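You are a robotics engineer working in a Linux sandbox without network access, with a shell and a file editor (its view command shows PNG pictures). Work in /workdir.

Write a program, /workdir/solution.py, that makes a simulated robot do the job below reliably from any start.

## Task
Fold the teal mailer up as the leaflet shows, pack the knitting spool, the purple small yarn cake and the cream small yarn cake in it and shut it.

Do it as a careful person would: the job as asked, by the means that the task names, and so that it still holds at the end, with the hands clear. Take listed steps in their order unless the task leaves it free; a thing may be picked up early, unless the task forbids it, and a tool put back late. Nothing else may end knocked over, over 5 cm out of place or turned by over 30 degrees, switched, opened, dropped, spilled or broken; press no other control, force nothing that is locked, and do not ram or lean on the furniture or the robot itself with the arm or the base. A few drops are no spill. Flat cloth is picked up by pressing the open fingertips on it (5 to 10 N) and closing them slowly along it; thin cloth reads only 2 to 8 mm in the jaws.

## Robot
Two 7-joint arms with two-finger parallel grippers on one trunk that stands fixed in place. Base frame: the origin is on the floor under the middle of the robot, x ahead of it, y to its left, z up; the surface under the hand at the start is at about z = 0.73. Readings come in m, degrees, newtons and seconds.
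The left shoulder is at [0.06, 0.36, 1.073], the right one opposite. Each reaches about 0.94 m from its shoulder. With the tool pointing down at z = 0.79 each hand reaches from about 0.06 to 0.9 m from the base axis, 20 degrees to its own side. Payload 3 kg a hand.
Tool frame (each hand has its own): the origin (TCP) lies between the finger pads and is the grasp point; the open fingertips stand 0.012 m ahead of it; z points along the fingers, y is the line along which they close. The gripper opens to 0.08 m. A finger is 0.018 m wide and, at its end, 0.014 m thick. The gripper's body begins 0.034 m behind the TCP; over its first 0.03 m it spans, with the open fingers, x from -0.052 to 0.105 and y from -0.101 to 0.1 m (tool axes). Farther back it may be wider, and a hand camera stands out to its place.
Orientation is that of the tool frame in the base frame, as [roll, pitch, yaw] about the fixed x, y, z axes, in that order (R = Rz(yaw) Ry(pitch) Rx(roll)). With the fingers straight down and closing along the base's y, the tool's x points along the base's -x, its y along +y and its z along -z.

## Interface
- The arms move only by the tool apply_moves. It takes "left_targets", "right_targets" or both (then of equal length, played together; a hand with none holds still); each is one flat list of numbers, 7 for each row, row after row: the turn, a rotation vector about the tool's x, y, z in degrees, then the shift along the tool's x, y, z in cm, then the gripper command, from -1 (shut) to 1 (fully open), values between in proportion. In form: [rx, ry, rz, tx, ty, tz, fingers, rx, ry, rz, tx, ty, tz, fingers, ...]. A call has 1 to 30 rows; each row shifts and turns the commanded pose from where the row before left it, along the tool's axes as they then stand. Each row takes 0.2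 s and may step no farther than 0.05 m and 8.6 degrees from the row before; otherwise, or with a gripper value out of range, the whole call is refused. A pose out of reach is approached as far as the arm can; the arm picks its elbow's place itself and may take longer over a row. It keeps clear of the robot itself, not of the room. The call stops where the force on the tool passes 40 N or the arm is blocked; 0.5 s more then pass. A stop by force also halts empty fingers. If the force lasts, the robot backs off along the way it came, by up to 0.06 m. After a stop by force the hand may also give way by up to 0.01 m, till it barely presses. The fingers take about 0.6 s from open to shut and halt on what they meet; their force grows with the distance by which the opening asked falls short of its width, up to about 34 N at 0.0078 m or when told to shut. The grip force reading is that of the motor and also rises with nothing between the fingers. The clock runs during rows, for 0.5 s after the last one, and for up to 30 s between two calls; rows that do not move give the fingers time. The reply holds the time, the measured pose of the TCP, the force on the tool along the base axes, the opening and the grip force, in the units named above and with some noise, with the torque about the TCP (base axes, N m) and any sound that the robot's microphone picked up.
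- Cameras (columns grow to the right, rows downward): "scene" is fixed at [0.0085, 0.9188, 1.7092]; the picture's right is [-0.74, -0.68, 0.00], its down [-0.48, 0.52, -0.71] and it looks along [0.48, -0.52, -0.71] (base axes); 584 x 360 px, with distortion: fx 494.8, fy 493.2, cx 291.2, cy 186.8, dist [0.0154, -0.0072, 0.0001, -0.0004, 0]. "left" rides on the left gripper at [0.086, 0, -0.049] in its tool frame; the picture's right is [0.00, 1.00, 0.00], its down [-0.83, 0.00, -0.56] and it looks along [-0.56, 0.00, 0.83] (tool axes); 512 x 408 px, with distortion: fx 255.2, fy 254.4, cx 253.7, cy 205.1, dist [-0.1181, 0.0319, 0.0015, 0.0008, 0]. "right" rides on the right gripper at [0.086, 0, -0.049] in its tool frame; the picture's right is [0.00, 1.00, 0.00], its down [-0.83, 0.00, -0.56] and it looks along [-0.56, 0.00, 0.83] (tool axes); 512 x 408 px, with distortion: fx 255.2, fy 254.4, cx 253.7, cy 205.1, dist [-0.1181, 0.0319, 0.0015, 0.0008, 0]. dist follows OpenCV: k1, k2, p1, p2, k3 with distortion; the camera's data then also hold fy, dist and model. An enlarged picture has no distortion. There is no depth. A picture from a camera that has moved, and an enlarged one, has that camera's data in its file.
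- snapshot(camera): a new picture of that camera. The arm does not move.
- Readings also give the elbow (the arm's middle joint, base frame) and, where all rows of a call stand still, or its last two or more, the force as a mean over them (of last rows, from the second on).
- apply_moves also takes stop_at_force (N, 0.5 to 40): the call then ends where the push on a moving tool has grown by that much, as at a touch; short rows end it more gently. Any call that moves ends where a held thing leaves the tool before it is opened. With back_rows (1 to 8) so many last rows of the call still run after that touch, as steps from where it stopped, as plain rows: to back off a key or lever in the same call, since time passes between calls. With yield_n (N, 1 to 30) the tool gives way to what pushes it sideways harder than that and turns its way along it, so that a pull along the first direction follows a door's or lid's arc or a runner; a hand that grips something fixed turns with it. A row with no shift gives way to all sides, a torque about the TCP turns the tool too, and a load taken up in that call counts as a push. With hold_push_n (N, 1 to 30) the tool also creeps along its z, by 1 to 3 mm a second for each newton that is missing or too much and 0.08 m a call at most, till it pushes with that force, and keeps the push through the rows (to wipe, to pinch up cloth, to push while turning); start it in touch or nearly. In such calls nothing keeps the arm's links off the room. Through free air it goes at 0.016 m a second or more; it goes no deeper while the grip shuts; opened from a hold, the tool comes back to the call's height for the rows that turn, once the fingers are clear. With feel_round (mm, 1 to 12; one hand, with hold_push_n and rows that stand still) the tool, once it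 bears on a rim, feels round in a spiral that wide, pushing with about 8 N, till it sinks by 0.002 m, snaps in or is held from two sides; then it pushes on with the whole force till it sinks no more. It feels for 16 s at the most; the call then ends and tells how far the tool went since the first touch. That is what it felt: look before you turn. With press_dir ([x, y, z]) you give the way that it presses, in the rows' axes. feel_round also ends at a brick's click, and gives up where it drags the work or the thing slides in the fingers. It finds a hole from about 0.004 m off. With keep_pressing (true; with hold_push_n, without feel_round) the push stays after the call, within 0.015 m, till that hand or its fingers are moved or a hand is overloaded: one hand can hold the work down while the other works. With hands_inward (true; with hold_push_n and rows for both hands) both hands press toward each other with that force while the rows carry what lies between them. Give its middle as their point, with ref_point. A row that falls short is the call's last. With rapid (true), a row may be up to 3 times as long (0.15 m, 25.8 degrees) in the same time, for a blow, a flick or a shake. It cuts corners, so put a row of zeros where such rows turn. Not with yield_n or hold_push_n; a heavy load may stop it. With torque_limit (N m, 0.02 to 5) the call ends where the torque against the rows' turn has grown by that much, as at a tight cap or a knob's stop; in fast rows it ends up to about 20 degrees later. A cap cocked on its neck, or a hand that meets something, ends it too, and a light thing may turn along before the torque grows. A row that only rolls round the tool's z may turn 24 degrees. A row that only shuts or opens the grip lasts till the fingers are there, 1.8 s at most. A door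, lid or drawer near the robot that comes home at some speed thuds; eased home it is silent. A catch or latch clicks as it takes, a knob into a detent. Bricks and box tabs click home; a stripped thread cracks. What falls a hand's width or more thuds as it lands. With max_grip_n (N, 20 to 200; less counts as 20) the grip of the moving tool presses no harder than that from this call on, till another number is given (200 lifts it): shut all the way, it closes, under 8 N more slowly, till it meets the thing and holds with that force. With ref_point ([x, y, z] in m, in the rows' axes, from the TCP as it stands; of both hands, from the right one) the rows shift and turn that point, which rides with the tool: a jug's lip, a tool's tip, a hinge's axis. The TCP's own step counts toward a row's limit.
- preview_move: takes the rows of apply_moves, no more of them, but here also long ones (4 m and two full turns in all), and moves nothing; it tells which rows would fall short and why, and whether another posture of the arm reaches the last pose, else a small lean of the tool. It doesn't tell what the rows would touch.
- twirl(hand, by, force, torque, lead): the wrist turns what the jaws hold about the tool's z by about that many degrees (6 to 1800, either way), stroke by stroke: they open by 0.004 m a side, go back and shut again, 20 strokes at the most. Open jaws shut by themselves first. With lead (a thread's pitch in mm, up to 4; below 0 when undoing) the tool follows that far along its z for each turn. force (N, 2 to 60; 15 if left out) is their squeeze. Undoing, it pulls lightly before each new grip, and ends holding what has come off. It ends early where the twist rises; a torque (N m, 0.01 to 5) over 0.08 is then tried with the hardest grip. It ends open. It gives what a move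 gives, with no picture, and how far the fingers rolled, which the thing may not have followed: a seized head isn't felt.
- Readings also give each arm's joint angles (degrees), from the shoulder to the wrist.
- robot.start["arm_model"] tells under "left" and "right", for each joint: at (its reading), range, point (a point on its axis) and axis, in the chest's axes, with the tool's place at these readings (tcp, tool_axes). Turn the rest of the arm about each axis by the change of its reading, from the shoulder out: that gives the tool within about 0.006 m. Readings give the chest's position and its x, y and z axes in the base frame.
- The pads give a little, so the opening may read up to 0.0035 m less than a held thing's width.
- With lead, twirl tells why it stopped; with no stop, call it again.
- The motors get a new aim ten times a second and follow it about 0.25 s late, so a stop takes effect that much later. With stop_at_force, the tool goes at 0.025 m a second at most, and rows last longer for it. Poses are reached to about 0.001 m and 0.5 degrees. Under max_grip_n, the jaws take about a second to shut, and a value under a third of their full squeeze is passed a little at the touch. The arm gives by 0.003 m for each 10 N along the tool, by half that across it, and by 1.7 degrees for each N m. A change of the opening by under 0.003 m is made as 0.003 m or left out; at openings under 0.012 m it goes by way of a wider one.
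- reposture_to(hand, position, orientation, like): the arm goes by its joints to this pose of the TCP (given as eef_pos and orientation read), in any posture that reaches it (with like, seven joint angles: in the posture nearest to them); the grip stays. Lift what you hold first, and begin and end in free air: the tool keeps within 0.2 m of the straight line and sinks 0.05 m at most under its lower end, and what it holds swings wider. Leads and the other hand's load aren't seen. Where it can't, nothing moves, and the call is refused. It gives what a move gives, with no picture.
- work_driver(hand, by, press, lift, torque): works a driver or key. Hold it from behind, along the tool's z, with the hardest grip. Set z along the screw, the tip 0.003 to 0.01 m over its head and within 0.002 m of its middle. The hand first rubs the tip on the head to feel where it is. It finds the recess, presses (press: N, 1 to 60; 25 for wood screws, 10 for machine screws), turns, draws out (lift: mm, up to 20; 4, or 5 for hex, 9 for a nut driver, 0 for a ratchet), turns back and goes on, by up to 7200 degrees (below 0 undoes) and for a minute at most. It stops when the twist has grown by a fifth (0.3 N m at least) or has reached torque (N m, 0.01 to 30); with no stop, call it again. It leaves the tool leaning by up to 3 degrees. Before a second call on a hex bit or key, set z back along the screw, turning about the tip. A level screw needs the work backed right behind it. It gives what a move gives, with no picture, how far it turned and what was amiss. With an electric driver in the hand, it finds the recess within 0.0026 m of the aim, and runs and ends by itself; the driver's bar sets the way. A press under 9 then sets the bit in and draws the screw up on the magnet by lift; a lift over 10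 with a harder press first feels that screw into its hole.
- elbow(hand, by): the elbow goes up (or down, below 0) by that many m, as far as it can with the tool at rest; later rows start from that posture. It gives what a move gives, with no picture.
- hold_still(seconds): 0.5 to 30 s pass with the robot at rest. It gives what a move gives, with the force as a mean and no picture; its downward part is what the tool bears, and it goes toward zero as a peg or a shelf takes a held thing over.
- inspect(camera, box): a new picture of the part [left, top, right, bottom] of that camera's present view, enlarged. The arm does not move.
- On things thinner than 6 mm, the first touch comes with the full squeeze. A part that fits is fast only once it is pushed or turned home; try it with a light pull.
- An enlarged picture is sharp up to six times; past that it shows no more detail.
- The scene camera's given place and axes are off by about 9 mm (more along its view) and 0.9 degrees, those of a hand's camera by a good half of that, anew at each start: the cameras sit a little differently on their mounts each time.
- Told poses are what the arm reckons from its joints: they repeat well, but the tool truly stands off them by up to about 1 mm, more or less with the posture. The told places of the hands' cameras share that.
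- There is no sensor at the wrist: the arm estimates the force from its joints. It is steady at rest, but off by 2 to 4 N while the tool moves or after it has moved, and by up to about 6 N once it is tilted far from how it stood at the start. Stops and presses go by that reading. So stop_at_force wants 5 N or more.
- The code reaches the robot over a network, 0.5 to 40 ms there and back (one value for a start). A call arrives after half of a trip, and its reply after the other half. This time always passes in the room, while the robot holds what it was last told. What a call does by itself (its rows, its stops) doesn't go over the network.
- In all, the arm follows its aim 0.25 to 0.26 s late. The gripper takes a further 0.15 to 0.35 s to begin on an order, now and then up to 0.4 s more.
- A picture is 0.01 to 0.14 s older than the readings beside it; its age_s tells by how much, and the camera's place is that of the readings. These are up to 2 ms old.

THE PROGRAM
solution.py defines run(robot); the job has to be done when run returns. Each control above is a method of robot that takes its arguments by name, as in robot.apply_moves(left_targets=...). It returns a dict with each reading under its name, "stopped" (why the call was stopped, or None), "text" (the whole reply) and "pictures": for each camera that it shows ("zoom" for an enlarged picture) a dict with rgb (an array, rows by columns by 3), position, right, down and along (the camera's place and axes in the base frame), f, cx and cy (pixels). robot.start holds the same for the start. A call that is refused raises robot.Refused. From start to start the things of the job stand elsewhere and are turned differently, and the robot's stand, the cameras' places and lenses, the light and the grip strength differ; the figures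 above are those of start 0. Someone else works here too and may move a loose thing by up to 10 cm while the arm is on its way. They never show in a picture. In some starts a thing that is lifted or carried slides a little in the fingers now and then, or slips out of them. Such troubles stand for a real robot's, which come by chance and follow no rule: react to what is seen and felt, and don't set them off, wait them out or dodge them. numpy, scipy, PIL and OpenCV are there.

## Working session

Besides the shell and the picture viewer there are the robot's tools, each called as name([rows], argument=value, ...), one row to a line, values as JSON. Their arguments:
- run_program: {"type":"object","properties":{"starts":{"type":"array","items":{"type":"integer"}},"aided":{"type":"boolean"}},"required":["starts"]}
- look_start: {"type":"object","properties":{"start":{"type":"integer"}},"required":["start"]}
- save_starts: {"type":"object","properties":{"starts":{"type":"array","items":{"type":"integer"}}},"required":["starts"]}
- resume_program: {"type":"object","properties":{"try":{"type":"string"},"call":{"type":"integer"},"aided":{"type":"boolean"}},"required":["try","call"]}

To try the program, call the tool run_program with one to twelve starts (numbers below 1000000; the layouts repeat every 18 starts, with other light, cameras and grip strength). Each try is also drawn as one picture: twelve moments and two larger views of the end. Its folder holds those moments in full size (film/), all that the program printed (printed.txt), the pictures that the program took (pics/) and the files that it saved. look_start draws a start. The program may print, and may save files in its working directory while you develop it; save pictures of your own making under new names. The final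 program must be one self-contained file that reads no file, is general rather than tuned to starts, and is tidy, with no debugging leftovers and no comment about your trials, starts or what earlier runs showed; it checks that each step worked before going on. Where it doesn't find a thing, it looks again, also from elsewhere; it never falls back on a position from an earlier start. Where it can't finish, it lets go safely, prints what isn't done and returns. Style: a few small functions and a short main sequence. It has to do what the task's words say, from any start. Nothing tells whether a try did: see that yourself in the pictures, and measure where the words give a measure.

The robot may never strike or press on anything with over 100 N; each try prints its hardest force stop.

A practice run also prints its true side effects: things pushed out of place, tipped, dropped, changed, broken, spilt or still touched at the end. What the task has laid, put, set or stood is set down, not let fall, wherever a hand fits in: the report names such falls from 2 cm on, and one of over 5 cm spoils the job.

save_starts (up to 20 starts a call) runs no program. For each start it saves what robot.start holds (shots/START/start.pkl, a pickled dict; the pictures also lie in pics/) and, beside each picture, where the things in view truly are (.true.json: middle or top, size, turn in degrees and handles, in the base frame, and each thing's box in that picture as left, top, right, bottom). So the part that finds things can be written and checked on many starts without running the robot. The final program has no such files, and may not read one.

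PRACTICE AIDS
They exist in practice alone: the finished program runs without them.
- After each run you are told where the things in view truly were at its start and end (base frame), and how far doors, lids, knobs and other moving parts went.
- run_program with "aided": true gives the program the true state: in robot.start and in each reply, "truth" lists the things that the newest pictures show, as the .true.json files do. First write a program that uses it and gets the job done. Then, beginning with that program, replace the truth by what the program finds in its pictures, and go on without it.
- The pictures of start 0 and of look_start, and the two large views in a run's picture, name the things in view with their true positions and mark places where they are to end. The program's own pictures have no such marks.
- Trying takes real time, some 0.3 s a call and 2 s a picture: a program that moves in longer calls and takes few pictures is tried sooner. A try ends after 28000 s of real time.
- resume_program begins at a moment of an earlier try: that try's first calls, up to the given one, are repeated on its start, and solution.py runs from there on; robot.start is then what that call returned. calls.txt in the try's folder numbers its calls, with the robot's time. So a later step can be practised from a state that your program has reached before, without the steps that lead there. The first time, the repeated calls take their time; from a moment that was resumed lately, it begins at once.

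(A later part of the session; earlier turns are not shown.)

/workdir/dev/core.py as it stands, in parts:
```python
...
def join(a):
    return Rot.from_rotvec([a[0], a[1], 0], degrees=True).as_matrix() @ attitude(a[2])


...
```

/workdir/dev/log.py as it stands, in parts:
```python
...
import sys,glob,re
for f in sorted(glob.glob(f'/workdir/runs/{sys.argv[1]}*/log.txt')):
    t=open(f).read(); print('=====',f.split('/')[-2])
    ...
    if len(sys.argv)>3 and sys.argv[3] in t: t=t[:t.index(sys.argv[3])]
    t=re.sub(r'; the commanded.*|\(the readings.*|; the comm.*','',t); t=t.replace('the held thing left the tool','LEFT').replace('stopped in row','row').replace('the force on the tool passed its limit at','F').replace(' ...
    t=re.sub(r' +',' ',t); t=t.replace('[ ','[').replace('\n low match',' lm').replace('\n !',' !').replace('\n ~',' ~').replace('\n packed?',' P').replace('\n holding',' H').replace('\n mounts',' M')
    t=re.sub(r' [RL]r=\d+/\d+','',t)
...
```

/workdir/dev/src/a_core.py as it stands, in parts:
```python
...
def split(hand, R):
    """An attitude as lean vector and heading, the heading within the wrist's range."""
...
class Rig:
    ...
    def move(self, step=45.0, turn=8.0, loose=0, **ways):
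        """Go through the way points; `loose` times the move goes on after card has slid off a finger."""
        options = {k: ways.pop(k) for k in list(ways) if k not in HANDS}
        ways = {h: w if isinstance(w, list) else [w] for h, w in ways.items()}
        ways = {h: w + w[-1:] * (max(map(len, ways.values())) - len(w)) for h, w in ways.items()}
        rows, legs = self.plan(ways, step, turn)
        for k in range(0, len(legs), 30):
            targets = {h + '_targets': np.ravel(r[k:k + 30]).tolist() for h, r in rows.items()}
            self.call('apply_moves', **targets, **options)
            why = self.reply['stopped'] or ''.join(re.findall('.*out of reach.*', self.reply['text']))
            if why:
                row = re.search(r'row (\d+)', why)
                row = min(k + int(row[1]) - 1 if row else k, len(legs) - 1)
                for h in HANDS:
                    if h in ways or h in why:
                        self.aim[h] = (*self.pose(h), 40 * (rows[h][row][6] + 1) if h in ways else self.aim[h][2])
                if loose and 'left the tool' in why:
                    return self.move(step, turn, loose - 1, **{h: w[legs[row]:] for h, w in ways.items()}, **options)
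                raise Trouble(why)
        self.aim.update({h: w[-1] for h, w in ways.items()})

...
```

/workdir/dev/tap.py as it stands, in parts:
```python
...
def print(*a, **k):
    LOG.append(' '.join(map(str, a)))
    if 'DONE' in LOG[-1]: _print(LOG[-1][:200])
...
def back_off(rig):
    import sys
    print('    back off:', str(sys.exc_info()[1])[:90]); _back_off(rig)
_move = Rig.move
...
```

run_program(starts=[40,41,44,45,47,48,50,52], aided=true)

```text
start 40: the program ran to its end; ended at 468 s after 299 calls; force stops 2, the hardest at 40 N; side effects: none; picture: runs/084_start40/film.png
truly, at the start (base frame, m): teal mailer middle [0.525, 0.085, 0.731], turned -105.0 degrees; knitting spool middle [0.723, -0.333, 0.751], turned 42.0 degrees; teal mailer inside top [0.529, 0.084, 0.733], turned -105.0 degrees; small yarn cake middle [0.677, -0.264, 0.753], turned -138.0 degrees; small yarn cake middle [0.602, -0.217, 0.753], turned -98.0 degrees; teal mailer left back ear middle [0.634, 0.175, 0.731], turned to 0.0 degrees (shut 90.0, open 0.0); teal mailer left lid wing middle [0.713, 0.142, 0.731], turned to 0.0 degrees (shut 90.0, open 0.0); teal mailer back wall middle [0.606, 0.064, 0.731], turned to -0.0 degrees (shut 90.0, open 0.0); teal mailer lid middle [0.686, 0.043, 0.731], turned to -0.0 degrees (shut 90.0, open 0.0); teal mailer left outer wall middle [0.555, 0.202, 0.731], turned to -0.0 degrees (shut 90.0, open 0.0); teal mailer left wall top middle [0.563, 0.232, 0.731], turned to 0.0 degrees (shut 90.0, open 0.0); teal mailer left inner wall middle [0.571, 0.262, 0.731], turned to 0.0 degrees (shut 90.0, open 0.0); teal mailer tuck flap middle [0.762, 0.023, 0.731], turned to -0.0 degrees (shut 90.0, open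 0.0); teal mailer left front ear middle [0.474, 0.217, 0.731], turned to -0.0 degrees (shut 90.0, open 0.0); teal mailer right lid wing middle [0.661, -0.056, 0.731], turned to 0.0 degrees (shut 90.0, open 0.0); teal mailer right back ear middle [0.576, -0.047, 0.731], turned to 0.0 degrees (shut 90.0, open 0.0)
truly, at the end (base frame, m): teal mailer middle [0.587, 0.247, 0.731], turned -91.0 degrees; knitting spool middle [0.723, -0.333, 0.751], turned 42.0 degrees; teal mailer inside top [0.591, 0.247, 0.733], turned -91.0 degrees; small yarn cake middle [0.677, -0.264, 0.753], turned -138.0 degrees; small yarn cake middle [0.602, -0.217, 0.753], turned -98.0 degrees; teal mailer right lid wing middle [0.679, 0.144, 0.836], turned to 0.0 degrees (shut 90.0, open 0.0); teal mailer left lid wing middle [0.682, 0.348, 0.836], turned to 1.1 degrees (shut 90.0, open 0.0); teal mailer tuck flap middle [0.71, 0.245, 0.908], turned to -1.3 degrees (shut 90.0, open 0.0); teal mailer lid middle [0.68, 0.246, 0.835], turned to -5.9 degrees (shut 90.0, open 0.0); teal mailer left back ear middle [0.629, 0.34, 0.764], turned to 82.2 degrees (shut 90.0, open 0.0); teal mailer left front ear middle [0.548, 0.344, 0.764], turned to 76.1 degrees (shut 90.0, open 0.0); teal mailer right back ear middle [0.652, 0.132, 0.756], turned to -6.9 degrees (shut 90.0, open 0.0); teal mailer right front ear middle [0.521, 0.134, 0.756], turned to -0.8 degrees (shut 90.0, open 0.0); teal mailer left wall top middle [0.59, 0.399, 0.732], turned to 0.0 degrees (shut 90.0, open 0.0); teal mailer left outer wall middle [0.589, 0.368, 0.732], turned to 0.0 degrees (shut 90.0, open 0.0); teal mailer right wall top middle [0.585, 0.095, 0.732], turned to -0.1 degrees (shut 90.0, open 0.0)
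truly, parts that move: teal mailer left back ear turns from 90 (shut) to 0 (open) degrees: 0 at the start, -19.5 to 140.3 on the way, 82.2 at the end; teal mailer left lid wing turns from 90 (shut) to 0 (open) degrees: 0 at the start, 0 to 1.1 on the way, 1.1 at the end; teal mailer back wall turns from 90 (shut) to 0 (open) degrees: -0 at the start, -0.1 to 144.9 on the way, 73.7 at the end; teal mailer lid turns from 90 (shut) to 0 (open) degrees: -0 at the start, -37.8 to 61 on the way, -5.9 at the end; teal mailer left outer wall turns from 90 (shut) to 0 (open) degrees: -0 at the start, -0 to 0.3 on the way, 0 at the end; teal mailer left wall top turns from 90 (shut) to 0 (open) degrees: 0 at the start, 0 to 0 on the way, 0 at the end; teal mailer left inner wall turns from 90 (shut) to 0 (open) degrees: 0 at the start, 0 to 0 on the way, -0 at the end; teal mailer tuck flap turns from 90 (shut) to 0 (open) degrees: -0 at the start, -8.1 to 11 on the way, -1.3 at the end
NOT DONE: the left ears (it did not stay as it should)

start 41: the program ran to its end; ended at 745 s after 494 calls; force stops 0; side effects: none; picture: runs/084_start41/film.png
truly, at the start (base frame, m): teal mailer middle [0.573, 0.131, 0.731], turned -84.0 degrees; knitting spool middle [0.518, -0.199, 0.751], turned -108.0 degrees; teal mailer inside top [0.577, 0.132, 0.733], turned -84.0 degrees; small yarn cake middle [0.593, -0.235, 0.753], turned 72.0 degrees; small yarn cake middle [0.682, -0.238, 0.753], turned 112.0 degrees; teal mailer back wall middle [0.657, 0.14, 0.731], turned to -0.0 degrees (shut 90.0, open 0.0); teal mailer lid middle [0.739, 0.148, 0.731], turned to -0.0 degrees (shut 90.0, open 0.0); teal mailer left back ear middle [0.644, 0.254,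 0.731], turned to 0.0 degrees (shut 90.0, open 0.0); teal mailer left lid wing middle [0.73, 0.25, 0.731], turned to 0.0 degrees (shut 90.0, open 0.0); wooden tray middle [0.597, -0.223, 0.737], turned -108.0 degrees; teal mailer left outer wall middle [0.561, 0.252, 0.731], turned to -0.0 degrees (shut 90.0, open 0.0); teal mailer right back ear middle [0.667, 0.026, 0.731], turned to 0.0 degrees (shut 90.0, open 0.0); teal mailer right lid wing middle [0.751, 0.047, 0.731], turned to 0.0 degrees (shut 90.0, open 0.0); teal mailer tuck flap middle [0.817, 0.156, 0.731], turned to -0.0 degrees (shut 90.0, open 0.0); teal mailer left wall top middle [0.558, 0.282, 0.731], turned to 0.0 degrees (shut 90.0, open 0.0); teal mailer right outer wall middle [0.586, 0.011, 0.731], turned to -0.0 degrees (shut 90.0, open 0.0)
truly, at the end (base frame, m): teal mailer right wall top middle [0.604, 0.084, 0.787], turned to 88.2 degrees (shut 90.0, open 0.0); teal mailer left wall top middle [0.563, 0.26, 0.786], turned to 91.2 degrees (shut 90.0, open 0.0); teal mailer right lid wing middle [0.602, 0.092, 0.764], turned to 89.7 degrees (shut 90.0, open 0.0); teal mailer right outer wall middle [0.605, 0.081, 0.759], turned to 89.5 degrees (shut 90.0, open 0.0); teal mailer right inner wall middle [0.603, 0.088, 0.76], turned to 91.1 degrees (shut 90.0, open 0.0); teal mailer left lid wing middle [0.565, 0.252, 0.764], turned to 88.3 degrees (shut 90.0, open 0.0); teal mailer left outer wall middle [0.563, 0.263, 0.759], turned to 89.5 degrees (shut 90.0, open 0.0); teal mailer left inner wall middle [0.564, 0.256, 0.759], turned to 88.6 degrees (shut 90.0, open 0.0); teal mailer lid middle [0.584, 0.172, 0.784], turned to 90.9 degrees (shut 90.0, open 0.0); teal mailer tuck flap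 middle [0.531, 0.16, 0.758], turned to 88.6 degrees (shut 90.0, open 0.0); teal mailer front wall middle [0.528, 0.159, 0.759], turned to 89.2 degrees (shut 90.0, open 0.0); teal mailer back wall middle [0.638, 0.185, 0.759], turned to 91.2 degrees (shut 90.0, open 0.0); wooden tray middle [0.597, -0.223, 0.737], turned -108.0 degrees; kit box leaflet middle [0.967, 0.408, 0.863], turned -87.0 degrees; red jumper middle [0.966, -0.007, 0.754], its own corners (two of the hem, then the upper outer ends) [[0.979, 0.09, 0.735], [1.054, -0.093, 0.733], [0.991, -0.049, 0.738], [0.911, -0.012, 0.733]], the middle of its top edge [1.032, 0.017, 0.731], 20% lying open
truly, parts that move: teal mailer back wall turns from 90 (shut) to 0 (open) degrees: -0 at the start, -0.1 to 143.9 on the way, 91.2 at the end; teal mailer lid turns from 90 (shut) to 0 (open) degrees: -0 at the start, -36.2 to 91.1 on the way, 90.9 at the end; teal mailer left back ear turns from 90 (shut) to 0 (open) degrees: 0 at the start, -17.6 to 146.5 on the way, 89.5 at the end; teal mailer left lid wing turns from 90 (shut) to 0 (open) degrees: 0 at the start, -0.1 to 152.9 on the way, 88.3 at the end; teal mailer left outer wall turns from 90 (shut) to 0 (open) degrees: -0 at the start, -0 to 90.5 on the way, 89.5 at the end; teal mailer right back ear turns from 90 (shut) to 0 (open) degrees: 0 at the start, -17.6 to 144.9 on the way, 89.5 at the end; teal mailer right lid wing turns from 90 (shut) to 0 (open) degrees: 0 at the start, -0.1 to 155.4 on the way, 89.7 at the end; teal mailer tuck flap turns from 90 (shut) to 0 (open) degrees: -0 at the start, -10.9 to 123 on the way, 88.6 at the end
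DONE

start 44: the program ran to its end; ended at 839 s after 558 calls; force stops 0; side effects: none; picture: runs/084_start44/film.png
truly, at the start (base frame, m): teal mailer middle [0.608, 0.213, 0.731], turned -73.0 degrees; knitting spool middle [0.652, -0.098, 0.751], turned -143.0 degrees; teal mailer inside top [0.612, 0.215, 0.733], turned -73.0 degrees; small yarn cake middle [0.693, -0.17, 0.753], turned 37.0 degrees; small yarn cake middle [0.764, -0.223, 0.753], turned 77.0 degrees; teal mailer left outer wall middle [0.573, 0.329, 0.731], turned to -0.0 degrees (shut 90.0, open 0.0); teal mailer left back ear middle [0.654, 0.347, 0.731], turned to 0.0 degrees (shut 90.0, open 0.0); teal mailer left wall top middle [0.564, 0.359, 0.731], turned to 0.0 degrees (shut 90.0, open 0.0); teal mailer left inner wall middle [0.556, 0.388, 0.731], turned to 0.0 degrees (shut 90.0, open 0.0); teal mailer back wall middle [0.689, 0.238, 0.731], turned to -0.0 degrees (shut 90.0, open 0.0); teal mailer left front ear middle [0.496, 0.299, 0.731], turned to -0.0 degrees (shut 90.0, open 0.0); teal mailer left lid wing middle [0.739, 0.36, 0.731], turned to 0.0 degrees (shut 90.0, open 0.0); teal mailer front wall middle [0.528, 0.189, 0.731], turned to 0.0 degrees (shut 90.0, open 0.0); teal mailer lid middle [0.768, 0.262, 0.731], turned to -0.0 degrees (shut 90.0, open 0.0); teal mailer right back ear middle [0.721, 0.128, 0.731], turned to 0.0 degrees (shut 90.0, open 0.0); teal mailer right outer wall middle [0.643, 0.098, 0.731], turned to -0.0 degrees (shut 90.0, open 0.0)
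truly, at the end (base frame, m): teal mailer right wall top middle [0.608, 0.08, 0.787], turned to 88.0 degrees (shut 90.0, open 0.0); teal mailer left wall top middle [0.567, 0.256, 0.786], turned to 91.3 degrees (shut 90.0, open 0.0); teal mailer right lid wing middle [0.606, 0.088, 0.765], turned to 88.8 degrees (shut 90.0, open 0.0); teal mailer right outer wall middle [0.608, 0.077, 0.759], turned to 89.5 degrees (shut 90.0, open 0.0); teal mailer left lid wing middle [0.568, 0.249, 0.765], turned to 87.7 degrees (shut 90.0, open 0.0); teal mailer right inner wall middle [0.607, 0.084, 0.76], turned to 91.2 degrees (shut 90.0, open 0.0); teal mailer left outer wall middle [0.566, 0.259, 0.759], turned to 89.5 degrees (shut 90.0, open 0.0); teal mailer left inner wall middle [0.568, 0.253, 0.759], turned to 89.0 degrees (shut 90.0, open 0.0); teal mailer lid middle [0.588, 0.168, 0.785], turned to 90.0 degrees (shut 90.0, open 0.0); teal mailer tuck flap middle [0.535, 0.156, 0.76], turned to 89.5 degrees (shut 90.0, open 0.0); teal mailer front wall middle [0.532, 0.155, 0.759], turned to 89.2 degrees (shut 90.0, open 0.0); teal mailer back wall middle [0.642, 0.181, 0.759], turned to 91.1 degrees (shut 90.0, open 0.0); wooden tray middle [0.703, -0.163, 0.737], turned -143.0 degrees; kit box leaflet middle [0.976, 0.397, 0.863], turned -84.0 degrees; red jumper middle [0.966, 0.043, 0.754], its own corners (two of the hem, then the upper outer ends) [[0.979, 0.14, 0.735], [1.054, -0.043, 0.733], [0.991, 0.001, 0.738], [0.911, 0.038, 0.733]], the middle of its top edge [1.032, 0.067, 0.731], 20% lying open
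truly, parts that move: teal mailer left outer wall turns from 90 (shut) to 0 (open) degrees: -0 at the start, -0 to 90.5 on the way, 89.5 at the end; teal mailer left back ear turns from 90 (shut) to 0 (open) degrees: 0 at the start, -18.3 to 146.1 on the way, 89.5 at the end; teal mailer left wall top turns from 90 (shut) to 0 (open) degrees: 0 at the start, 0 to 98.6 on the way, 91.3 at the end; teal mailer left inner wall turns from 90 (shut) to 0 (open) degrees: 0 at the start, 0 to 107.1 on the way, 89 at the end; teal mailer back wall turns from 90 (shut) to 0 (open) degrees: -0 at the start, -0.1 to 144.2 on the way, 91.1 at the end; teal mailer left front ear turns from 90 (shut) to 0 (open) degrees: -0 at the start, -18.1 to 152.4 on the way, 89.5 at the end; teal mailer left lid wing turns from 90 (shut) to 0 (open) degrees: 0 at the start, -0.4 to 153.2 on the way, 87.7 at the end; teal mailer front wall turns from 90 (shut) to 0 (open) degrees: 0 at the start, 0 to 142.8 on the way, 89.2 at the end
DONE

start 45: the program ran to its end; ended at 805 s after 542 calls; force stops 0; side effects: none; picture: runs/084_start45/film.png
truly, at the start (base frame, m): teal mailer middle [0.589, 0.118, 0.731], turned -29.0 degrees; knitting spool middle [0.619, -0.326, 0.751], turned -17.0 degrees; teal mailer inside top [0.59, 0.121, 0.733], turned -29.0 degrees; small yarn cake middle [0.654, -0.251, 0.753], turned 163.0 degrees; small yarn cake middle [0.656, -0.162, 0.753], turned -157.0 degrees; teal mailer left outer wall middle [0.483, 0.177, 0.731], turned to -0.0 degrees (shut 90.0, open 0.0); teal mailer left wall top middle [0.456, 0.192, 0.731], turned to -0.0 degrees (shut 90.0, open 0.0); teal mailer left front ear middle [0.448, 0.102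, 0.731], turned to -0.0 degrees (shut 90.0, open 0.0); teal mailer left inner wall middle [0.43, 0.207, 0.731], turned to -0.0 degrees (shut 90.0, open 0.0); teal mailer left back ear middle [0.529, 0.246, 0.731], turned to 0.0 degrees (shut 90.0, open 0.0); teal mailer front wall middle [0.548, 0.045, 0.731], turned to 0.0 degrees (shut 90.0, open 0.0); teal mailer back wall middle [0.63, 0.191, 0.731], turned to -0.0 degrees (shut 90.0, open 0.0); wooden tray middle [0.642, -0.247, 0.737], turned -17.0 degrees; teal mailer left lid wing middle [0.581, 0.314, 0.731], turned to 0.0 degrees (shut 90.0, open 0.0); teal mailer lid middle [0.67, 0.263, 0.731], turned to -0.0 degrees (shut 90.0, open 0.0); teal mailer right outer wall middle [0.694, 0.059, 0.731], turned to -0.0 degrees (shut 90.0, open 0.0)
truly, at the end (base frame, m): teal mailer right wall top middle [0.605, 0.084, 0.787], turned to 88.4 degrees (shut 90.0, open 0.0); teal mailer left wall top middle [0.568, 0.261, 0.786], turned to 91.2 degrees (shut 90.0, open 0.0); teal mailer right lid wing middle [0.604, 0.092, 0.765], turned to 88.8 degrees (shut 90.0, open 0.0); teal mailer right outer wall middle [0.606, 0.081, 0.759], turned to 89.5 degrees (shut 90.0, open 0.0); teal mailer right inner wall middle [0.604, 0.088, 0.76], turned to 90.9 degrees (shut 90.0, open 0.0); teal mailer left lid wing middle [0.57, 0.254, 0.765], turned to 87.6 degrees (shut 90.0, open 0.0); teal mailer left outer wall middle [0.567, 0.264, 0.759], turned to 89.5 degrees (shut 90.0, open 0.0); teal mailer left inner wall middle [0.569, 0.258, 0.759], turned to 89.2 degrees (shut 90.0, open 0.0); teal mailer lid middle [0.587, 0.173, 0.785], turned to 90.8 degrees (shut 90.0, open 0.0); teal mailer tuck flap middle [0.534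, 0.161, 0.759], turned to 88.8 degrees (shut 90.0, open 0.0); teal mailer front wall middle [0.531, 0.161, 0.759], turned to 89.3 degrees (shut 90.0, open 0.0); teal mailer back wall middle [0.641, 0.184, 0.759], turned to 91.1 degrees (shut 90.0, open 0.0); wooden tray middle [0.642, -0.247, 0.737], turned -17.0 degrees; kit box leaflet middle [0.95, 0.371, 0.863], turned -78.0 degrees; red jumper middle [0.966, -0.007, 0.754], its own corners (two of the hem, then the upper outer ends) [[0.979, 0.089, 0.735], [1.054, -0.093, 0.733], [0.991, -0.05, 0.738], [0.911, -0.013, 0.733]], the middle of its top edge [1.032, 0.017, 0.731], 20% lying open
truly, parts that move: teal mailer left outer wall turns from 90 (shut) to 0 (open) degrees: -0 at the start, -0 to 90.5 on the way, 89.5 at the end; teal mailer left wall top turns from 90 (shut) to 0 (open) degrees: -0 at the start, -0 to 98.4 on the way, 91.2 at the end; teal mailer left front ear turns from 90 (shut) to 0 (open) degrees: -0 at the start, -22 to 151.6 on the way, 89.5 at the end; teal mailer left inner wall turns from 90 (shut) to 0 (open) degrees: -0 at the start, -0 to 107.3 on the way, 89.2 at the end; teal mailer left back ear turns from 90 (shut) to 0 (open) degrees: 0 at the start, -19 to 145.3 on the way, 89.5 at the end; teal mailer front wall turns from 90 (shut) to 0 (open) degrees: 0 at the start, 0 to 144.2 on the way, 89.3 at the end; teal mailer back wall turns from 90 (shut) to 0 (open) degrees: -0 at the start, -0.1 to 144.5 on the way, 91.1 at the end; teal mailer left lid wing turns from 90 (shut) to 0 (open) degrees: 0 at the start, 0 to 151.3 on the way, 87.6 at the end
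DONE

start 47: the program ran to its end; ended at 907 s after 610 calls; force stops 1, the hardest at 40 N; side effects: none; picture: runs/084_start47/film.png
truly, at the start (base frame, m): teal mailer middle [0.548, 0.238, 0.731], turned -116.0 degrees; knitting spool middle [0.606, -0.144, 0.751], turned -115.0 degrees; teal mailer inside top [0.552, 0.236, 0.733], turned -116.0 degrees; small yarn cake middle [0.676, -0.189, 0.753], turned 65.0 degrees; small yarn cake middle [0.763, -0.203, 0.753], turned 105.0 degrees; teal mailer front wall middle [0.473, 0.274, 0.731], turned to 0.0 degrees (shut 90.0, open 0.0); teal mailer right front ear middle [0.424, 0.171, 0.731], turned to -0.0 degrees (shut 90.0, open 0.0); teal mailer right outer wall middle [0.495, 0.129, 0.731], turned to -0.0 degrees (shut 90.0, open 0.0); teal mailer left front ear middle [0.524, 0.377, 0.731], turned to -0.0 degrees (shut 90.0, open 0.0); teal mailer right wall top middle [0.482, 0.101, 0.731], turned to 0.0 degrees (shut 90.0, open 0.0); teal mailer back wall middle [0.624, 0.201, 0.731], turned to -0.0 degrees (shut 90.0, open 0.0); teal mailer left outer wall middle [0.601, 0.347, 0.731], turned to -0.0 degrees (shut 90.0, open 0.0); teal mailer right inner wall middle [0.469, 0.074, 0.731], turned to 0.0 degrees (shut 90.0, open 0.0); teal mailer right back ear middle [0.572, 0.099, 0.731], turned to 0.0 degrees (shut 90.0, open 0.0); wooden tray middle [0.681, -0.178, 0.737], turned -115.0 degrees; teal mailer left wall top middle [0.614, 0.375, 0.731], turned to 0.0 degrees (shut 90.0, open 0.0)
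truly, at the end (base frame, m): teal mailer right wall top middle [0.607, 0.083, 0.787], turned to 87.7 degrees (shut 90.0, open 0.0); teal mailer left wall top middle [0.569, 0.259, 0.787], turned to 90.2 degrees (shut 90.0, open 0.0); teal mailer right lid wing middle [0.606, 0.091, 0.764], turned to 89.1 degrees (shut 90.0, open 0.0); teal mailer right outer wall middle [0.608, 0.08, 0.759], turned to 89.5 degrees (shut 90.0, open 0.0); teal mailer right inner wall middle [0.606, 0.087, 0.76], turned to 91.6 degrees (shut 90.0, open 0.0); teal mailer left lid wing middle [0.571, 0.252, 0.764], turned to 88.9 degrees (shut 90.0, open 0.0); teal mailer left outer wall middle [0.568, 0.263, 0.759], turned to 89.5 degrees (shut 90.0, open 0.0); teal mailer left inner wall middle [0.57, 0.256, 0.759], turned to 89.1 degrees (shut 90.0, open 0.0); teal mailer lid middle [0.589, 0.171, 0.784], turned to 91.0 degrees (shut 90.0, open 0.0); teal mailer tuck flap middle [0.535, 0.16, 0.758], turned to 88.5 degrees (shut 90.0, open 0.0); teal mailer front wall middle [0.533, 0.159, 0.759], turned to 89.3 degrees (shut 90.0, open 0.0); teal mailer back wall middle [0.643, 0.183, 0.759], turned to 91.1 degrees (shut 90.0, open 0.0); wooden tray middle [0.681, -0.178, 0.737], turned -115.0 degrees; red jumper middle [0.966, 0.043, 0.754], its own corners (two of the hem, then the upper outer ends) [[0.979, 0.14, 0.735], [1.054, -0.043, 0.733], [0.991, 0.001, 0.738], [0.911, 0.038, 0.733]], the middle of its top edge [1.032, 0.067, 0.731], 20% lying open
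truly, parts that move: teal mailer front wall turns from 90 (shut) to 0 (open) degrees: 0 at the start, 0 to 143.3 on the way, 89.3 at the end; teal mailer right front ear turns from 90 (shut) to 0 (open) degrees: -0 at the start, -19.5 to 151.8 on the way, 89.5 at the end; teal mailer right outer wall turns from 90 (shut) to 0 (open) degrees: -0 at the start, -5.1 to 90.5 on the way, 89.5 at the end; teal mailer left front ear turns from 90 (shut) to 0 (open) degrees: -0 at the start, -19.5 to 151.8 on the way, 89.5 at the end; teal mailer right wall top turns from 90 (shut) to 0 (open) degrees: 0 at the start, -0.2 to 88.9 on the way, 87.7 at the end; teal mailer back wall turns from 90 (shut) to 0 (open) degrees: -0 at the start, -0.1 to 145.1 on the way, 91.1 at the end; teal mailer left outer wall turns from 90 (shut) to 0 (open) degrees: -0 at the start, -0 to 90.5 on the way, 89.5 at the end; teal mailer right inner wall turns from 90 (shut) to 0 (open) degrees: 0 at the start, 0 to 123.4 on the way, 91.6 at the end
DONE

start 48: the program ran to its end; ended at 782 s after 511 calls; force stops 1, the hardest at 40 N; side effects: none; picture: runs/084_start48/film.png
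truly, at the start (base frame, m): teal mailer middle [0.596, 0.164, 0.731], turned -110.0 degrees; knitting spool middle [0.553, -0.337, 0.751], turned -22.0 degrees; teal mailer inside top [0.6, 0.163, 0.733], turned -110.0 degrees; small yarn cake middle [0.594, -0.265, 0.753], turned 158.0 degrees; small yarn cake middle [0.603, -0.177, 0.753], turned -162.0 degrees; wooden tray middle [0.583, -0.26, 0.737], turned -22.0 degrees; teal mailer back wall middle [0.675, 0.136, 0.731], turned to -0.0 degrees (shut 90.0, open 0.0); teal mailer left back ear middle [0.712, 0.244, 0.731], turned to 0.0 degrees (shut 90.0, open 0.0); teal mailer left outer wall middle [0.636, 0.278, 0.731], turned to -0.0 degrees (shut 90.0, open 0.0); teal mailer left wall top middle [0.647, 0.307, 0.731], turned to 0.0 degrees (shut 90.0, open 0.0); teal mailer lid middle [0.753, 0.108, 0.731], turned to -0.0 degrees (shut 90.0, open 0.0); teal mailer front wall middle [0.517, 0.192, 0.731], turned to 0.0 degrees (shut 90.0, open 0.0); teal mailer left lid wing middle [0.788, 0.204, 0.731], turned to 0.0 degrees (shut 90.0, open 0.0); teal mailer left front ear middle [0.556, 0.3, 0.731], turned to -0.0 degrees (shut 90.0, open 0.0); teal mailer right back ear middle [0.635, 0.028, 0.731], turned to 0.0 degrees (shut 90.0, open 0.0); teal mailer left inner wall middle [0.657, 0.336, 0.731], turned to 0.0 degrees (shut 90.0, open 0.0)
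truly, at the end (base frame, m): teal mailer right wall top middle [0.604, 0.082, 0.787], turned to 88.0 degrees (shut 90.0, open 0.0); teal mailer left wall top middle [0.567, 0.258, 0.787], turned to 89.8 degrees (shut 90.0, open 0.0); teal mailer right lid wing middle [0.602, 0.09, 0.765], turned to 89.0 degrees (shut 90.0, open 0.0); teal mailer right outer wall middle [0.605, 0.079, 0.759], turned to 89.5 degrees (shut 90.0, open 0.0); teal mailer right inner wall middle [0.603, 0.086, 0.76], turned to 91.3 degrees (shut 90.0, open 0.0); teal mailer left lid wing middle [0.568, 0.251, 0.765], turned to 88.7 degrees (shut 90.0, open 0.0); teal mailer left outer wall middle [0.566, 0.262, 0.759], turned to 89.5 degrees (shut 90.0, open 0.0); teal mailer left inner wall middle [0.567, 0.255, 0.76], turned to 89.6 degrees (shut 90.0, open 0.0); teal mailer lid middle [0.586, 0.17, 0.785], turned to 90.4 degrees (shut 90.0, open 0.0); teal mailer tuck flap middle [0.533, 0.159, 0.759], turned to 89.1 degrees (shut 90.0, open 0.0); teal mailer front wall middle [0.53, 0.158, 0.759], turned to 89.2 degrees (shut 90.0, open 0.0); teal mailer back wall middle [0.64, 0.182, 0.759], turned to 91.2 degrees (shut 90.0, open 0.0); wooden tray middle [0.583, -0.26, 0.737], turned -22.0 degrees; red jumper middle [0.966, -0.007, 0.754], its own corners (two of the hem, then the upper outer ends) [[0.979, 0.089, 0.735], [1.054, -0.093, 0.733], [0.991, -0.05, 0.738], [0.911, -0.013, 0.733]], the middle of its top edge [1.032, 0.017, 0.731], 20% lying open; kit box leaflet middle [1.006, 0.399, 0.863], turned -85.0 degrees
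truly, parts that move: teal mailer back wall turns from 90 (shut) to 0 (open) degrees: -0 at the start, -0.1 to 144.3 on the way, 91.2 at the end; teal mailer left back ear turns from 90 (shut) to 0 (open) degrees: 0 at the start, -18.6 to 146.2 on the way, 89.5 at the end; teal mailer left outer wall turns from 90 (shut) to 0 (open) degrees: -0 at the start, -0 to 90.5 on the way, 89.5 at the end; teal mailer left wall top turns from 90 (shut) to 0 (open) degrees: 0 at the start, 0 to 98.5 on the way, 89.8 at the end; teal mailer lid turns from 90 (shut) to 0 (open) degrees: -0 at the start, -38.3 to 90.6 on the way, 90.4 at the end; teal mailer front wall turns from 90 (shut) to 0 (open) degrees: 0 at the start, 0 to 144.1 on the way, 89.2 at the end; teal mailer left lid wing turns from 90 (shut) to 0 (open) degrees: 0 at the start, -0.1 to 153.6 on the way, 88.7 at the end; teal mailer left front ear turns from 90 (shut) to 0 (open) degrees: -0 at the start, -21.7 to 151.2 on the way, 89.5 at the end
DONE

start 50: the program ran to its end; ended at 887 s after 582 calls; force stops 1, the hardest at 40 N; side effects: none; picture: runs/084_start50/film.png
truly, at the start (base frame, m): teal mailer middle [0.519, 0.135, 0.731], turned -122.0 degrees; knitting spool middle [0.612, -0.196, 0.751], turned -76.0 degrees; teal mailer inside top [0.522, 0.133, 0.733], turned -122.0 degrees; small yarn cake middle [0.695, -0.186, 0.753], turned 104.0 degrees; small yarn cake middle [0.771, -0.142, 0.753], turned 144.0 degrees; teal mailer left inner wall middle [0.616, 0.289, 0.731], turned to 0.0 degrees (shut 90.0, open 0.0); teal mailer left wall top middle [0.6, 0.263, 0.731], turned to 0.0 degrees (shut 90.0, open 0.0); teal mailer left outer wall middle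 [0.583, 0.237, 0.731], turned to -0.0 degrees (shut 90.0, open 0.0); teal mailer left back ear middle [0.65, 0.188, 0.731], turned to 0.0 degrees (shut 90.0, open 0.0); teal mailer left front ear middle [0.51, 0.276, 0.731], turned to -0.0 degrees (shut 90.0, open 0.0); teal mailer left lid wing middle [0.715, 0.132, 0.731], turned to 0.0 degrees (shut 90.0, open 0.0); wooden tray middle [0.692, -0.175, 0.737], turned -76.0 degrees; teal mailer back wall middle [0.59, 0.09, 0.731], turned to -0.0 degrees (shut 90.0, open 0.0); teal mailer right lid wing middle [0.605, -0.041, 0.731], turned to 0.0 degrees (shut 90.0, open 0.0); teal mailer front wall middle [0.448, 0.18, 0.731], turned to 0.0 degrees (shut 90.0, open 0.0); teal mailer right back ear middle [0.527, -0.006, 0.731], turned to 0.0 degrees (shut 90.0, open 0.0)
truly, at the end (base frame, m): teal mailer right wall top middle [0.603, 0.083, 0.787], turned to 87.9 degrees (shut 90.0, open 0.0); teal mailer left wall top middle [0.566, 0.259, 0.786], turned to 90.7 degrees (shut 90.0, open 0.0); teal mailer right lid wing middle [0.601, 0.091, 0.764], turned to 88.9 degrees (shut 90.0, open 0.0); teal mailer right outer wall middle [0.604, 0.08, 0.759], turned to 89.5 degrees (shut 90.0, open 0.0); teal mailer right inner wall middle [0.602, 0.087, 0.76], turned to 91.3 degrees (shut 90.0, open 0.0); teal mailer left lid wing middle [0.567, 0.252, 0.764], turned to 88.0 degrees (shut 90.0, open 0.0); teal mailer left outer wall middle [0.565, 0.263, 0.759], turned to 89.5 degrees (shut 90.0, open 0.0); teal mailer left inner wall middle [0.566, 0.256, 0.759], turned to 89.3 degrees (shut 90.0, open 0.0); teal mailer lid middle [0.585, 0.171, 0.784], turned to 91.1 degrees (shut 90.0, open 0.0); teal mailer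 tuck flap middle [0.532, 0.16, 0.758], turned to 88.5 degrees (shut 90.0, open 0.0); teal mailer front wall middle [0.529, 0.16, 0.759], turned to 89.3 degrees (shut 90.0, open 0.0); teal mailer back wall middle [0.639, 0.183, 0.759], turned to 91.1 degrees (shut 90.0, open 0.0); wooden tray middle [0.692, -0.175, 0.737], turned -76.0 degrees; red jumper middle [0.916, 0.043, 0.754], its own corners (two of the hem, then the upper outer ends) [[0.929, 0.139, 0.735], [1.004, -0.043, 0.733], [0.941, 0.0, 0.738], [0.861, 0.037, 0.733]], the middle of its top edge [0.982, 0.067, 0.731], 20% lying open; kit box leaflet middle [0.927, 0.456, 0.863], turned -93.0 degrees
truly, parts that move: teal mailer left inner wall turns from 90 (shut) to 0 (open) degrees: 0 at the start, 0 to 107.7 on the way, 89.3 at the end; teal mailer left wall top turns from 90 (shut) to 0 (open) degrees: 0 at the start, 0 to 98.3 on the way, 90.7 at the end; teal mailer left outer wall turns from 90 (shut) to 0 (open) degrees: -0 at the start, -0 to 90.5 on the way, 89.5 at the end; teal mailer left back ear turns from 90 (shut) to 0 (open) degrees: 0 at the start, -19.8 to 141.3 on the way, 89.5 at the end; teal mailer left front ear turns from 90 (shut) to 0 (open) degrees: -0 at the start, -22.7 to 150.9 on the way, 89.5 at the end; teal mailer left lid wing turns from 90 (shut) to 0 (open) degrees: 0 at the start, 0 to 152.4 on the way, 88 at the end; teal mailer back wall turns from 90 (shut) to 0 (open) degrees: -0 at the start, -0.1 to 144.8 on the way, 91.1 at the end; teal mailer right lid wing turns from 90 (shut) to 0 (open) degrees: 0 at the start, -0.1 to 154 on the way, 88.9 at the end
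DONE

start 52: the program ran to its end; ended at 807 s after 542 calls; force stops 2, the hardest at 40 N; side effects: none; picture: runs/084_start52/film.png
truly, at the start (base frame, m): teal mailer middle [0.599, 0.174, 0.731], turned -103.0 degrees; knitting spool middle [0.629, -0.12, 0.751], turned -171.0 degrees; teal mailer inside top [0.603, 0.173, 0.733], turned -103.0 degrees; small yarn cake middle [0.632, -0.203, 0.753], turned 9.0 degrees; small yarn cake middle [0.669, -0.283, 0.753], turned 49.0 degrees; teal mailer left outer wall middle [0.626, 0.291, 0.731], turned to -0.0 degrees (shut 90.0, open 0.0); teal mailer back wall middle [0.681, 0.155, 0.731], turned to -0.0 degrees (shut 90.0, open 0.0); teal mailer left back ear middle [0.705, 0.267, 0.731], turned to 0.0 degrees (shut 90.0, open 0.0); teal mailer left wall top middle [0.633, 0.321, 0.731], turned to 0.0 degrees (shut 90.0, open 0.0); teal mailer front wall middle [0.517, 0.192, 0.731], turned to 0.0 degrees (shut 90.0, open 0.0); teal mailer left front ear middle [0.544, 0.304, 0.731], turned to -0.0 degrees (shut 90.0, open 0.0); teal mailer left inner wall middle [0.64, 0.351, 0.731], turned to 0.0 degrees (shut 90.0, open 0.0); wooden tray middle [0.643, -0.201, 0.737], turned -171.0 degrees; teal mailer lid middle [0.761, 0.136, 0.731], turned to -0.0 degrees (shut 90.0, open 0.0); teal mailer left lid wing middle [0.785, 0.235, 0.731], turned to 0.0 degrees (shut 90.0, open 0.0); teal mailer right outer wall middle [0.572, 0.056, 0.731], turned to -0.0 degrees (shut 90.0, open 0.0)
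truly, at the end (base frame, m): teal mailer right wall top middle [0.606, 0.083, 0.787], turned to 88.0 degrees (shut 90.0, open 0.0); teal mailer left wall top middle [0.569, 0.26, 0.787], turned to 90.3 degrees (shut 90.0, open 0.0); teal mailer right lid wing middle [0.605, 0.091, 0.765], turned to 88.8 degrees (shut 90.0, open 0.0); teal mailer right outer wall middle [0.607, 0.08, 0.759], turned to 89.5 degrees (shut 90.0, open 0.0); teal mailer right inner wall middle [0.606, 0.087, 0.76], turned to 91.2 degrees (shut 90.0, open 0.0); teal mailer left lid wing middle [0.57, 0.252, 0.765], turned to 88.8 degrees (shut 90.0, open 0.0); teal mailer left outer wall middle [0.568, 0.263, 0.759], turned to 89.5 degrees (shut 90.0, open 0.0); teal mailer left inner wall middle [0.57, 0.256, 0.759], turned to 89.0 degrees (shut 90.0, open 0.0); teal mailer lid middle [0.588, 0.172, 0.785], turned to 90.1 degrees (shut 90.0, open 0.0); teal mailer tuck flap middle [0.535, 0.16, 0.76], turned to 89.5 degrees (shut 90.0, open 0.0); teal mailer front wall middle [0.532, 0.16, 0.759], turned to 89.2 degrees (shut 90.0, open 0.0); teal mailer back wall middle [0.643, 0.183, 0.759], turned to 91.1 degrees (shut 90.0, open 0.0); wooden tray middle [0.643, -0.201, 0.737], turned -171.0 degrees; kit box leaflet middle [0.961, 0.454, 0.863], turned -81.0 degrees; red jumper middle [0.966, 0.043, 0.754], its own corners (two of the hem, then the upper outer ends) [[0.979, 0.139, 0.735], [1.054, -0.043, 0.733], [0.991, 0.0, 0.738], [0.911, 0.037, 0.733]], the middle of its top edge [1.032, 0.067, 0.731], 20% lying open
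truly, parts that move: teal mailer left outer wall turns from 90 (shut) to 0 (open) degrees: -0 at the start, -0 to 90.5 on the way, 89.5 at the end; teal mailer back wall turns from 90 (shut) to 0 (open) degrees: -0 at the start, -0.1 to 143.9 on the way, 91.1 at the end; teal mailer left back ear turns from 90 (shut) to 0 (open) degrees: 0 at the start, -17.4 to 146.8 on the way, 89.5 at the end; teal mailer left wall top turns from 90 (shut) to 0 (open) degrees: 0 at the start, 0 to 99.5 on the way, 90.3 at the end; teal mailer front wall turns from 90 (shut) to 0 (open) degrees: 0 at the start, 0 to 134.9 on the way, 89.2 at the end; teal mailer left front ear turns from 90 (shut) to 0 (open) degrees: -0 at the start, -1.3 to 150.7 on the way, 89.5 at the end; teal mailer left inner wall turns from 90 (shut) to 0 (open) degrees: 0 at the start, 0 to 107.7 on the way, 89 at the end; teal mailer lid turns from 90 (shut) to 0 (open) degrees: -0 at the start, -35.9 to 90.1 on the way, 90.1 at the end
DONE
```

```bash
cd /workdir; cut -c1-150 runs/084_start40/log.txt; cat > dev/odd.py <<'E'
"""odd.py run: per start the steps with more looks than usual, stops and back-offs"""
import sys,glob,re
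for f in sorted(glob.glob(f'/workdir/runs/{sys.argv[1]}*/log.txt')):
    if len(sys.argv)>2 and f.split('/')[-2].split('start')[1] in sys.argv[2:]: continue
    L=open(f).read().split('\n'); out=[]; name='survey'; cur=[]
    def flush():
        n=sum(l.startswith('  look') for l in cur); bad=[re.sub(r'stopped in row|the force on the tool passed its limit|\(the readings.*|; the comm.*','',l.strip())[:60] for l in cur if (l.startswith('    !') and 'left the tool' not in l) or ('back off' in l and 'passed its' not in l) or 'out of reach' in l]
        low=[l.split()[-1] for l in cur if 'low match' in l]
        if n>1 or bad or len(low)>1: out.append(f"{name.replace('the ','')}: {n} looks {' | '.join(bad)} {'low '+','.join(low) if len(low)>1 else ''}")
    for l in L:
        if l and not l.startswith(' '): flush(); name,cur=l,[]
        else: cur.append(l)
    print(f.split('/')[-2],name[:60]); [print('    ',o) for o in out]
E
python dev/odd.py 084 40
```

```text
  survey edge 379 c11 t13 q0.98 at 524,85,-104.8 err [ 0.4 -1. ] -0.4 
   mounts [ 2.3 -1.2  2.7 -0.2  0.  -0.3] [-2.8 -3.2  6.7 -0.4 -0.   0.3]
the front wall
  look c26 t29 q1.00 at 495,142,-90.5 err [-0.1 -0.7] 0.0 front=-1/0
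  look c41 t49 q1.00 at 479,149,-71.2 err [ 0. -1.] -0.3 front=0/0
  look c56 t70 q0.99 at 472,156,-57.4 err [ 0.3 -0.7] -0.2 front=-0/0
  look c71 t88 q0.98 at 473,169,-50.1 err [-0.1 -1.3] -0.2 front=0/0
    ! 78 stopped in row 3 (left hand): the force on the tool passed its limit at 40 N (the readings are from after the 
    back off: stopped in row 3 (left hand): the force on the tool passed its limit at 40 N (the readings
  look c85 t104 q0.99 at 480,172,-50.4 err [ 0.1 -1. ] -0.1 front=1/0 Rfe=1/0 Lfe=0/nan
    ! 98 stopped in row 19 (left hand): the force on the tool passed its limit at 40 N (the readings are from after the
    back off: stopped in row 19 (left hand): the force on the tool passed its limit at 40 N (the reading
    ~ 100 right hand out of reach, approached as far as the arm can: row 3 (row 3: the arm would meet the other arm; short by 0.012 m and 0.0 degrees)
  look c107 t142 q0.91 at 496,186,-48.0 err [ 0.1 -0.1] -0.1 front=74/73 Rfe=0/-1 Lfe=0/-1
the lid's crease
  look c129 t178 q0.95 at 499,187,-47.4 err [-1.  -0.8] -0.3 lid=13/13
raising the lid
  look c153 t215 q0.92 at 499,188,-47.3 err [ 0.1 -0.7] -0.2 back=32/32 lid=30/30
the back wall
  look c176 t257 q0.95 at 482,173,-47.8 err [ 0.1 -0.6] -0.0 front=68/67 back=83/84 lid=-5/-6 Rbe=-5/-7 Lbe=-6/-7
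the left ears
  look c193 t280 q0.80 at 585,259,-90.3 err [0.5 0.1] -0.3 front=73/nan lid=-17/-6
  look c214 t320 q0.81 at 585,257,-90.6 err [0.3 0.3] 0.0 lid=-19/-5 Lfe=83/84 Lbe=27/50
  look c231 t348 q0.80 at 585,255,-90.6 err [ 1.  -0.7] -0.0 lid=-19/-6 Lfe=86/83 Lbe=58/78
  look c248 t378 q0.79 at 586,252,-90.8 err [ 1.2 -0.4] -0.2 lid=-23/-6 Lfe=80/79 Lbe=58/80
  look c265 t408 q0.78 at 586,250,-90.9 err [0.6 0.3] -0.3 lid=-23/-6 Lfe=78/77 Lbe=60/81
  look c282 t437 q0.79 at 586,249,-91.0 err [ 0.3 -0.6] -0.4 lid=-21/-6 Lfe=78/77 Lbe=64/82
  look c299 t468 q0.80 at 587,247,-91.1 err [ 0.1 -0.4] 0.0 lid=-21/-6 Lfe=85/76 Lbe=61/82
NOT DONE: the left ears (it did not stay as it should)
    back off: it did not stay as it should
084_start41 DONE
     front wall: 5 looks  
     left ears: 2 looks  
     packing knitting spool: 2 looks  
084_start44 DONE
     front wall: 3 looks  
     lid's crease: 2 looks ~ 106 right hand out of reach, approached as far as the arm  | back off: right hand out of reach, approached as far as the  
     raising lid: 2 looks  
     left ears: 2 looks  
     packing knitting spool: 2 looks  
     packing cream yarn cake: 3 looks back off: the cream yarn cake is not between the fingers | back off: the cream yarn cake is not between the fingers 
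     right wing: 1 looks  low 0.63,0.62
     left wing: 1 looks  low 0.62,0.64
084_start45 DONE
     front wall: 5 looks  
     lid's crease: 3 looks  
     left ears: 2 looks  
     packing knitting spool: 2 looks  
084_start47 DONE
     front wall: 8 looks ! 48  14 (left hand):  at 40 N  
     back wall: 3 looks  
     left ears: 3 looks  
     right ears: 2 looks  
     packing knitting spool: 2 looks  
084_start48 DONE
     front wall: 6 looks ! 48  14 (left hand):  at 40 N  
     left ears: 2 looks  
     packing knitting spool: 2 looks  
     right wing: 1 looks  low 0.68,0.15
084_start50 DONE
     front wall: 8 looks ! 112  6 (left hand):  at 40 N  
     left ears: 3 looks  
     right ears: 2 looks  
     packing knitting spool: 2 looks  
084_start52 DONE
     front wall: 6 looks ! 78  3 (left hand):  at 40 N  | ! 98  19 (left hand):  at 40 N  
     lid's crease: 2 looks  
     left ears: 2 looks  
     packing knitting spool: 2 looks  
```

```bash
cd /workdir && sed -n '/^the front wall/,/^the right wall/p' runs/084_start47/log.txt | cut -c1-150; echo; sed -n '/^the back wall/,/^the right wall/p' runs/084_start50/log.txt | cut -c1-150; echo; sed -n '/^packing the cream/,/^shutting/p' runs/084_start44/log.txt | cut -c1-170; cat dev/over.py; python dev/over.py 084_start40 12
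```

```text
the front wall
    low match 0.07
  look c26 t28 q1.00 at 526,193,-102.8 err [-0.2  0.2] -0.2 front=-1/nan
  look c41 t49 q0.99 at 514,165,-81.3 err [-0.3 -0.1] 0.0 front=0/nan
    ! 48 stopped in row 14 (left hand): the force on the tool passed its limit at 40 N (the readings are from after the
    back off: stopped in row 14 (left hand): the force on the tool passed its limit at 40 N (the reading
  look c55 t66 q0.95 at 509,167,-73.0 err [0.4 0.1] 0.2 front=1/nan Rfe=0/0 Lfe=-2/nan
  look c70 t83 q0.97 at 525,176,-64.3 err [-0.3  0.1] 0.1 front=1/0
  look c85 t100 q0.97 at 526,174,-56.6 err [-0.4  0.3] -0.1 front=2/0
  look c100 t119 q0.95 at 530,175,-49.8 err [-0.1 -0.2] -0.4 front=2/0
  look c115 t134 q0.96 at 538,177,-50.3 err [ 0.2 -0.3] -0.1 front=2/0
  look c138 t178 q0.93 at 538,177,-49.2 err [-0.  -0.3] -0.1 front=84/84 Rfe=-6/-7 Lfe=-7/nan
the lid's crease
  look c160 t213 q0.93 at 541,178,-48.5 err [0.4 0.1] 0.2 lid=13/13
raising the lid
  look c184 t249 q0.88 at 541,179,-48.5 err [0.3 0.3] -0.2 back=41/42 lid=26/25
the back wall
  look c207 t288 q0.88 at 520,161,-49.1 err [-0.3 -0.7] -0.5 front=80/80 back=80/83 lid=-5/-8 Rbe=-1/-5 Lbe=76/-5
  look c224 t308 q0.79 at 541,177,-49.9 err [0.  0.4] -0.4 front=84/84 Lbe=76/-5
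  look c247 t348 q0.90 at 524,163,-50.3 err [-0.1 -0.1] -0.1 front=84/83 back=81/84 lid=-8/-10 Rbe=-5/-9 Lbe=-8/-9
the left ears
  look c264 t370 q0.85 at 585,259,-90.1 err [ 0.  -0.2] -0.1 front=85/nan
  look c285 t409 q0.91 at 585,257,-90.4 err [0.6 0.2] 0.1 Lfe=90/84 Lbe=59/51
  look c302 t438 q0.83 at 585,257,-90.6 err [0.  0.4] 0.0 lid=-22/-11 Lfe=90/83 Lbe=69/80
the right ears
  look c323 t477 q0.90 at 586,258,-90.7 err [ 0.7 -0.1] -0.2 Rfe=90/84 Rbe=57/52 Lfe=90/83 Lbe=69/79
  look c340 t506 q0.88 at 586,259,-90.9 err [-0.4  0.3] -0.3 lid=-22/-11 Rfe=90/82 Rbe=66/78 Lfe=90/83 Lbe=69/79
the right wall

the back wall
  look c210 t311 q0.96 at 466,161,-47.3 err [-0.4 -0.1] -0.3 front=80/80 back=81/83 lid=-7/-9 Rbe=-5/-8 Lbe=-7/-8
the left ears
  look c227 t332 q0.83 at 586,258,-90.2 err [-0.4 -0.4] -0.2 front=85/nan lid=-18/-10
  look c248 t371 q0.81 at 587,257,-90.2 err [-0.3  0.6] -0.2 lid=-24/-9 Lfe=106/84 Lbe=33/53
  look c265 t400 q0.82 at 587,256,-90.3 err [0.5 0.2] -0.3 lid=-20/-9 Lfe=90/81 Lbe=65/79
the right ears
  look c286 t440 q0.93 at 588,258,-90.2 err [-0.1 -0.1] -0.2 Rfe=90/84 Rbe=60/55 Lfe=90/81 Lbe=65/79
  look c303 t468 q0.86 at 589,259,-90.2 err [0.2 0.3] -0.2 lid=-21/-9 Rfe=90/77 Rbe=70/79 Lfe=90/81 Lbe=65/79
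the right wall

packing the cream yarn cake
  seek [685  15] err [  90. -100.] None z 0.75 tilt 0
  holding 40.0 0.0
    back off: the cream yarn cake is not between the fingers
  look c388 t587 q0.77 at 587,171,-78.5 err [-0.2  1.9] -0.6  (-45, 27, 22, 'c', 0) (56, -2, 20, 89, 0)
  packed? None [ 49.2 -80.1]
  seek [ 761 -222] err [-3.  1.] None z 0.753 tilt 0
  holding 40.9 4.3
  look c414 t625 q0.79 at 587,171,-78.6 err [-0.3  1.8] -0.7  (-6, -14, 22, 'c', 0) (-46, 27, 22, 'c', 0) (57, -2, 20, 90, 0)
  packed? None [ 49.5 -79.1]
  seek [690  28] err [ 95. -86.] None z 0.75 tilt 0
  holding 39.8 0.1
    back off: the cream yarn cake is not between the fingers
  look c430 t645 q0.80 at 589,169,-76.7 err [0.2 1.6] -0.6  (-7, -14, 22, 'c', 0) (-46, 28, 22, 'c', 0) (57, -2, 20, 90, 0)
  packed? [ -5.9 -84.7] [-15.6  -8.4]
the right wing
    low match 0.63
    low match 0.62
  look c459 t694 q0.81 at 587,167,-76.5 err [1.  0.1] 0.2 Rw=85/87 (-6, -14, 22, 'c', 0) (56, -2, 20, 90, 0) (-46, 27, 22, 'c', 0)
the left wing
    low match 0.62
    low match 0.64
  look c489 t746 q0.78 at 587,166,-76.5 err [1.4 0.1] 0.2 Lw=85/88 (-5, -14, 22, 'c', 0) (-46, 27, 22, 'c', 0) (57, -2, 20, 90, 0)
shutting the lid
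"""over.py run look_index [true] : overlay of the model on a recorded look -> v/over.png"""
import sys,pickle,glob,time
src=''.join(open(f'/workdir/dev/src/{f}.py').read() for f in('a_core','b_see','c_ops'))+open('/workdir/dev/tap.py').read()
exec(src)
R=pickle.load(open(glob.glob(f'/workdir/runs/{sys.argv[1]}*/rec.pkl')[0],'rb')); L=R['looks'][int(sys.argv[2])]
P=R['pics'][L['first']:L['first']+2]
if len(P)>1 and (P[1]['call']-P[0]['call']>1): P=P[:1]
views=[View(p['pic'],L['mounts'][p['hand']]) for p in P]; DEV['T']={e['name']:e for p in P for e in p['truth']}
box=Mailer(L.get('after') or L['before'])
if len(sys.argv)>3: box.update(true_box(DEV['T'])); box,q,_=refine(views,box,PLACE); print('true match',q)
out=[]
for v in views:
    im=np.uint8(255*(np.clip(v.rgb,0,255)/255)**0.6)[...,::-1].copy(); im=cv2.resize(im,None,fx=1.5,fy=1.5)
    fr=box.frames(); rows,edge,off=v.rim(fr,2); at=v.pixels(spots(fr,rows))
    for p,o in zip(at,off): cv2.circle(im,tuple(np.int32((p+.5)*1.5)),1,(0,255,0) if abs(o)<1.5 else (0,0,255),-1)
    out.append(im)
cv2.imwrite('/workdir/v/over.png',np.hstack(out))
```

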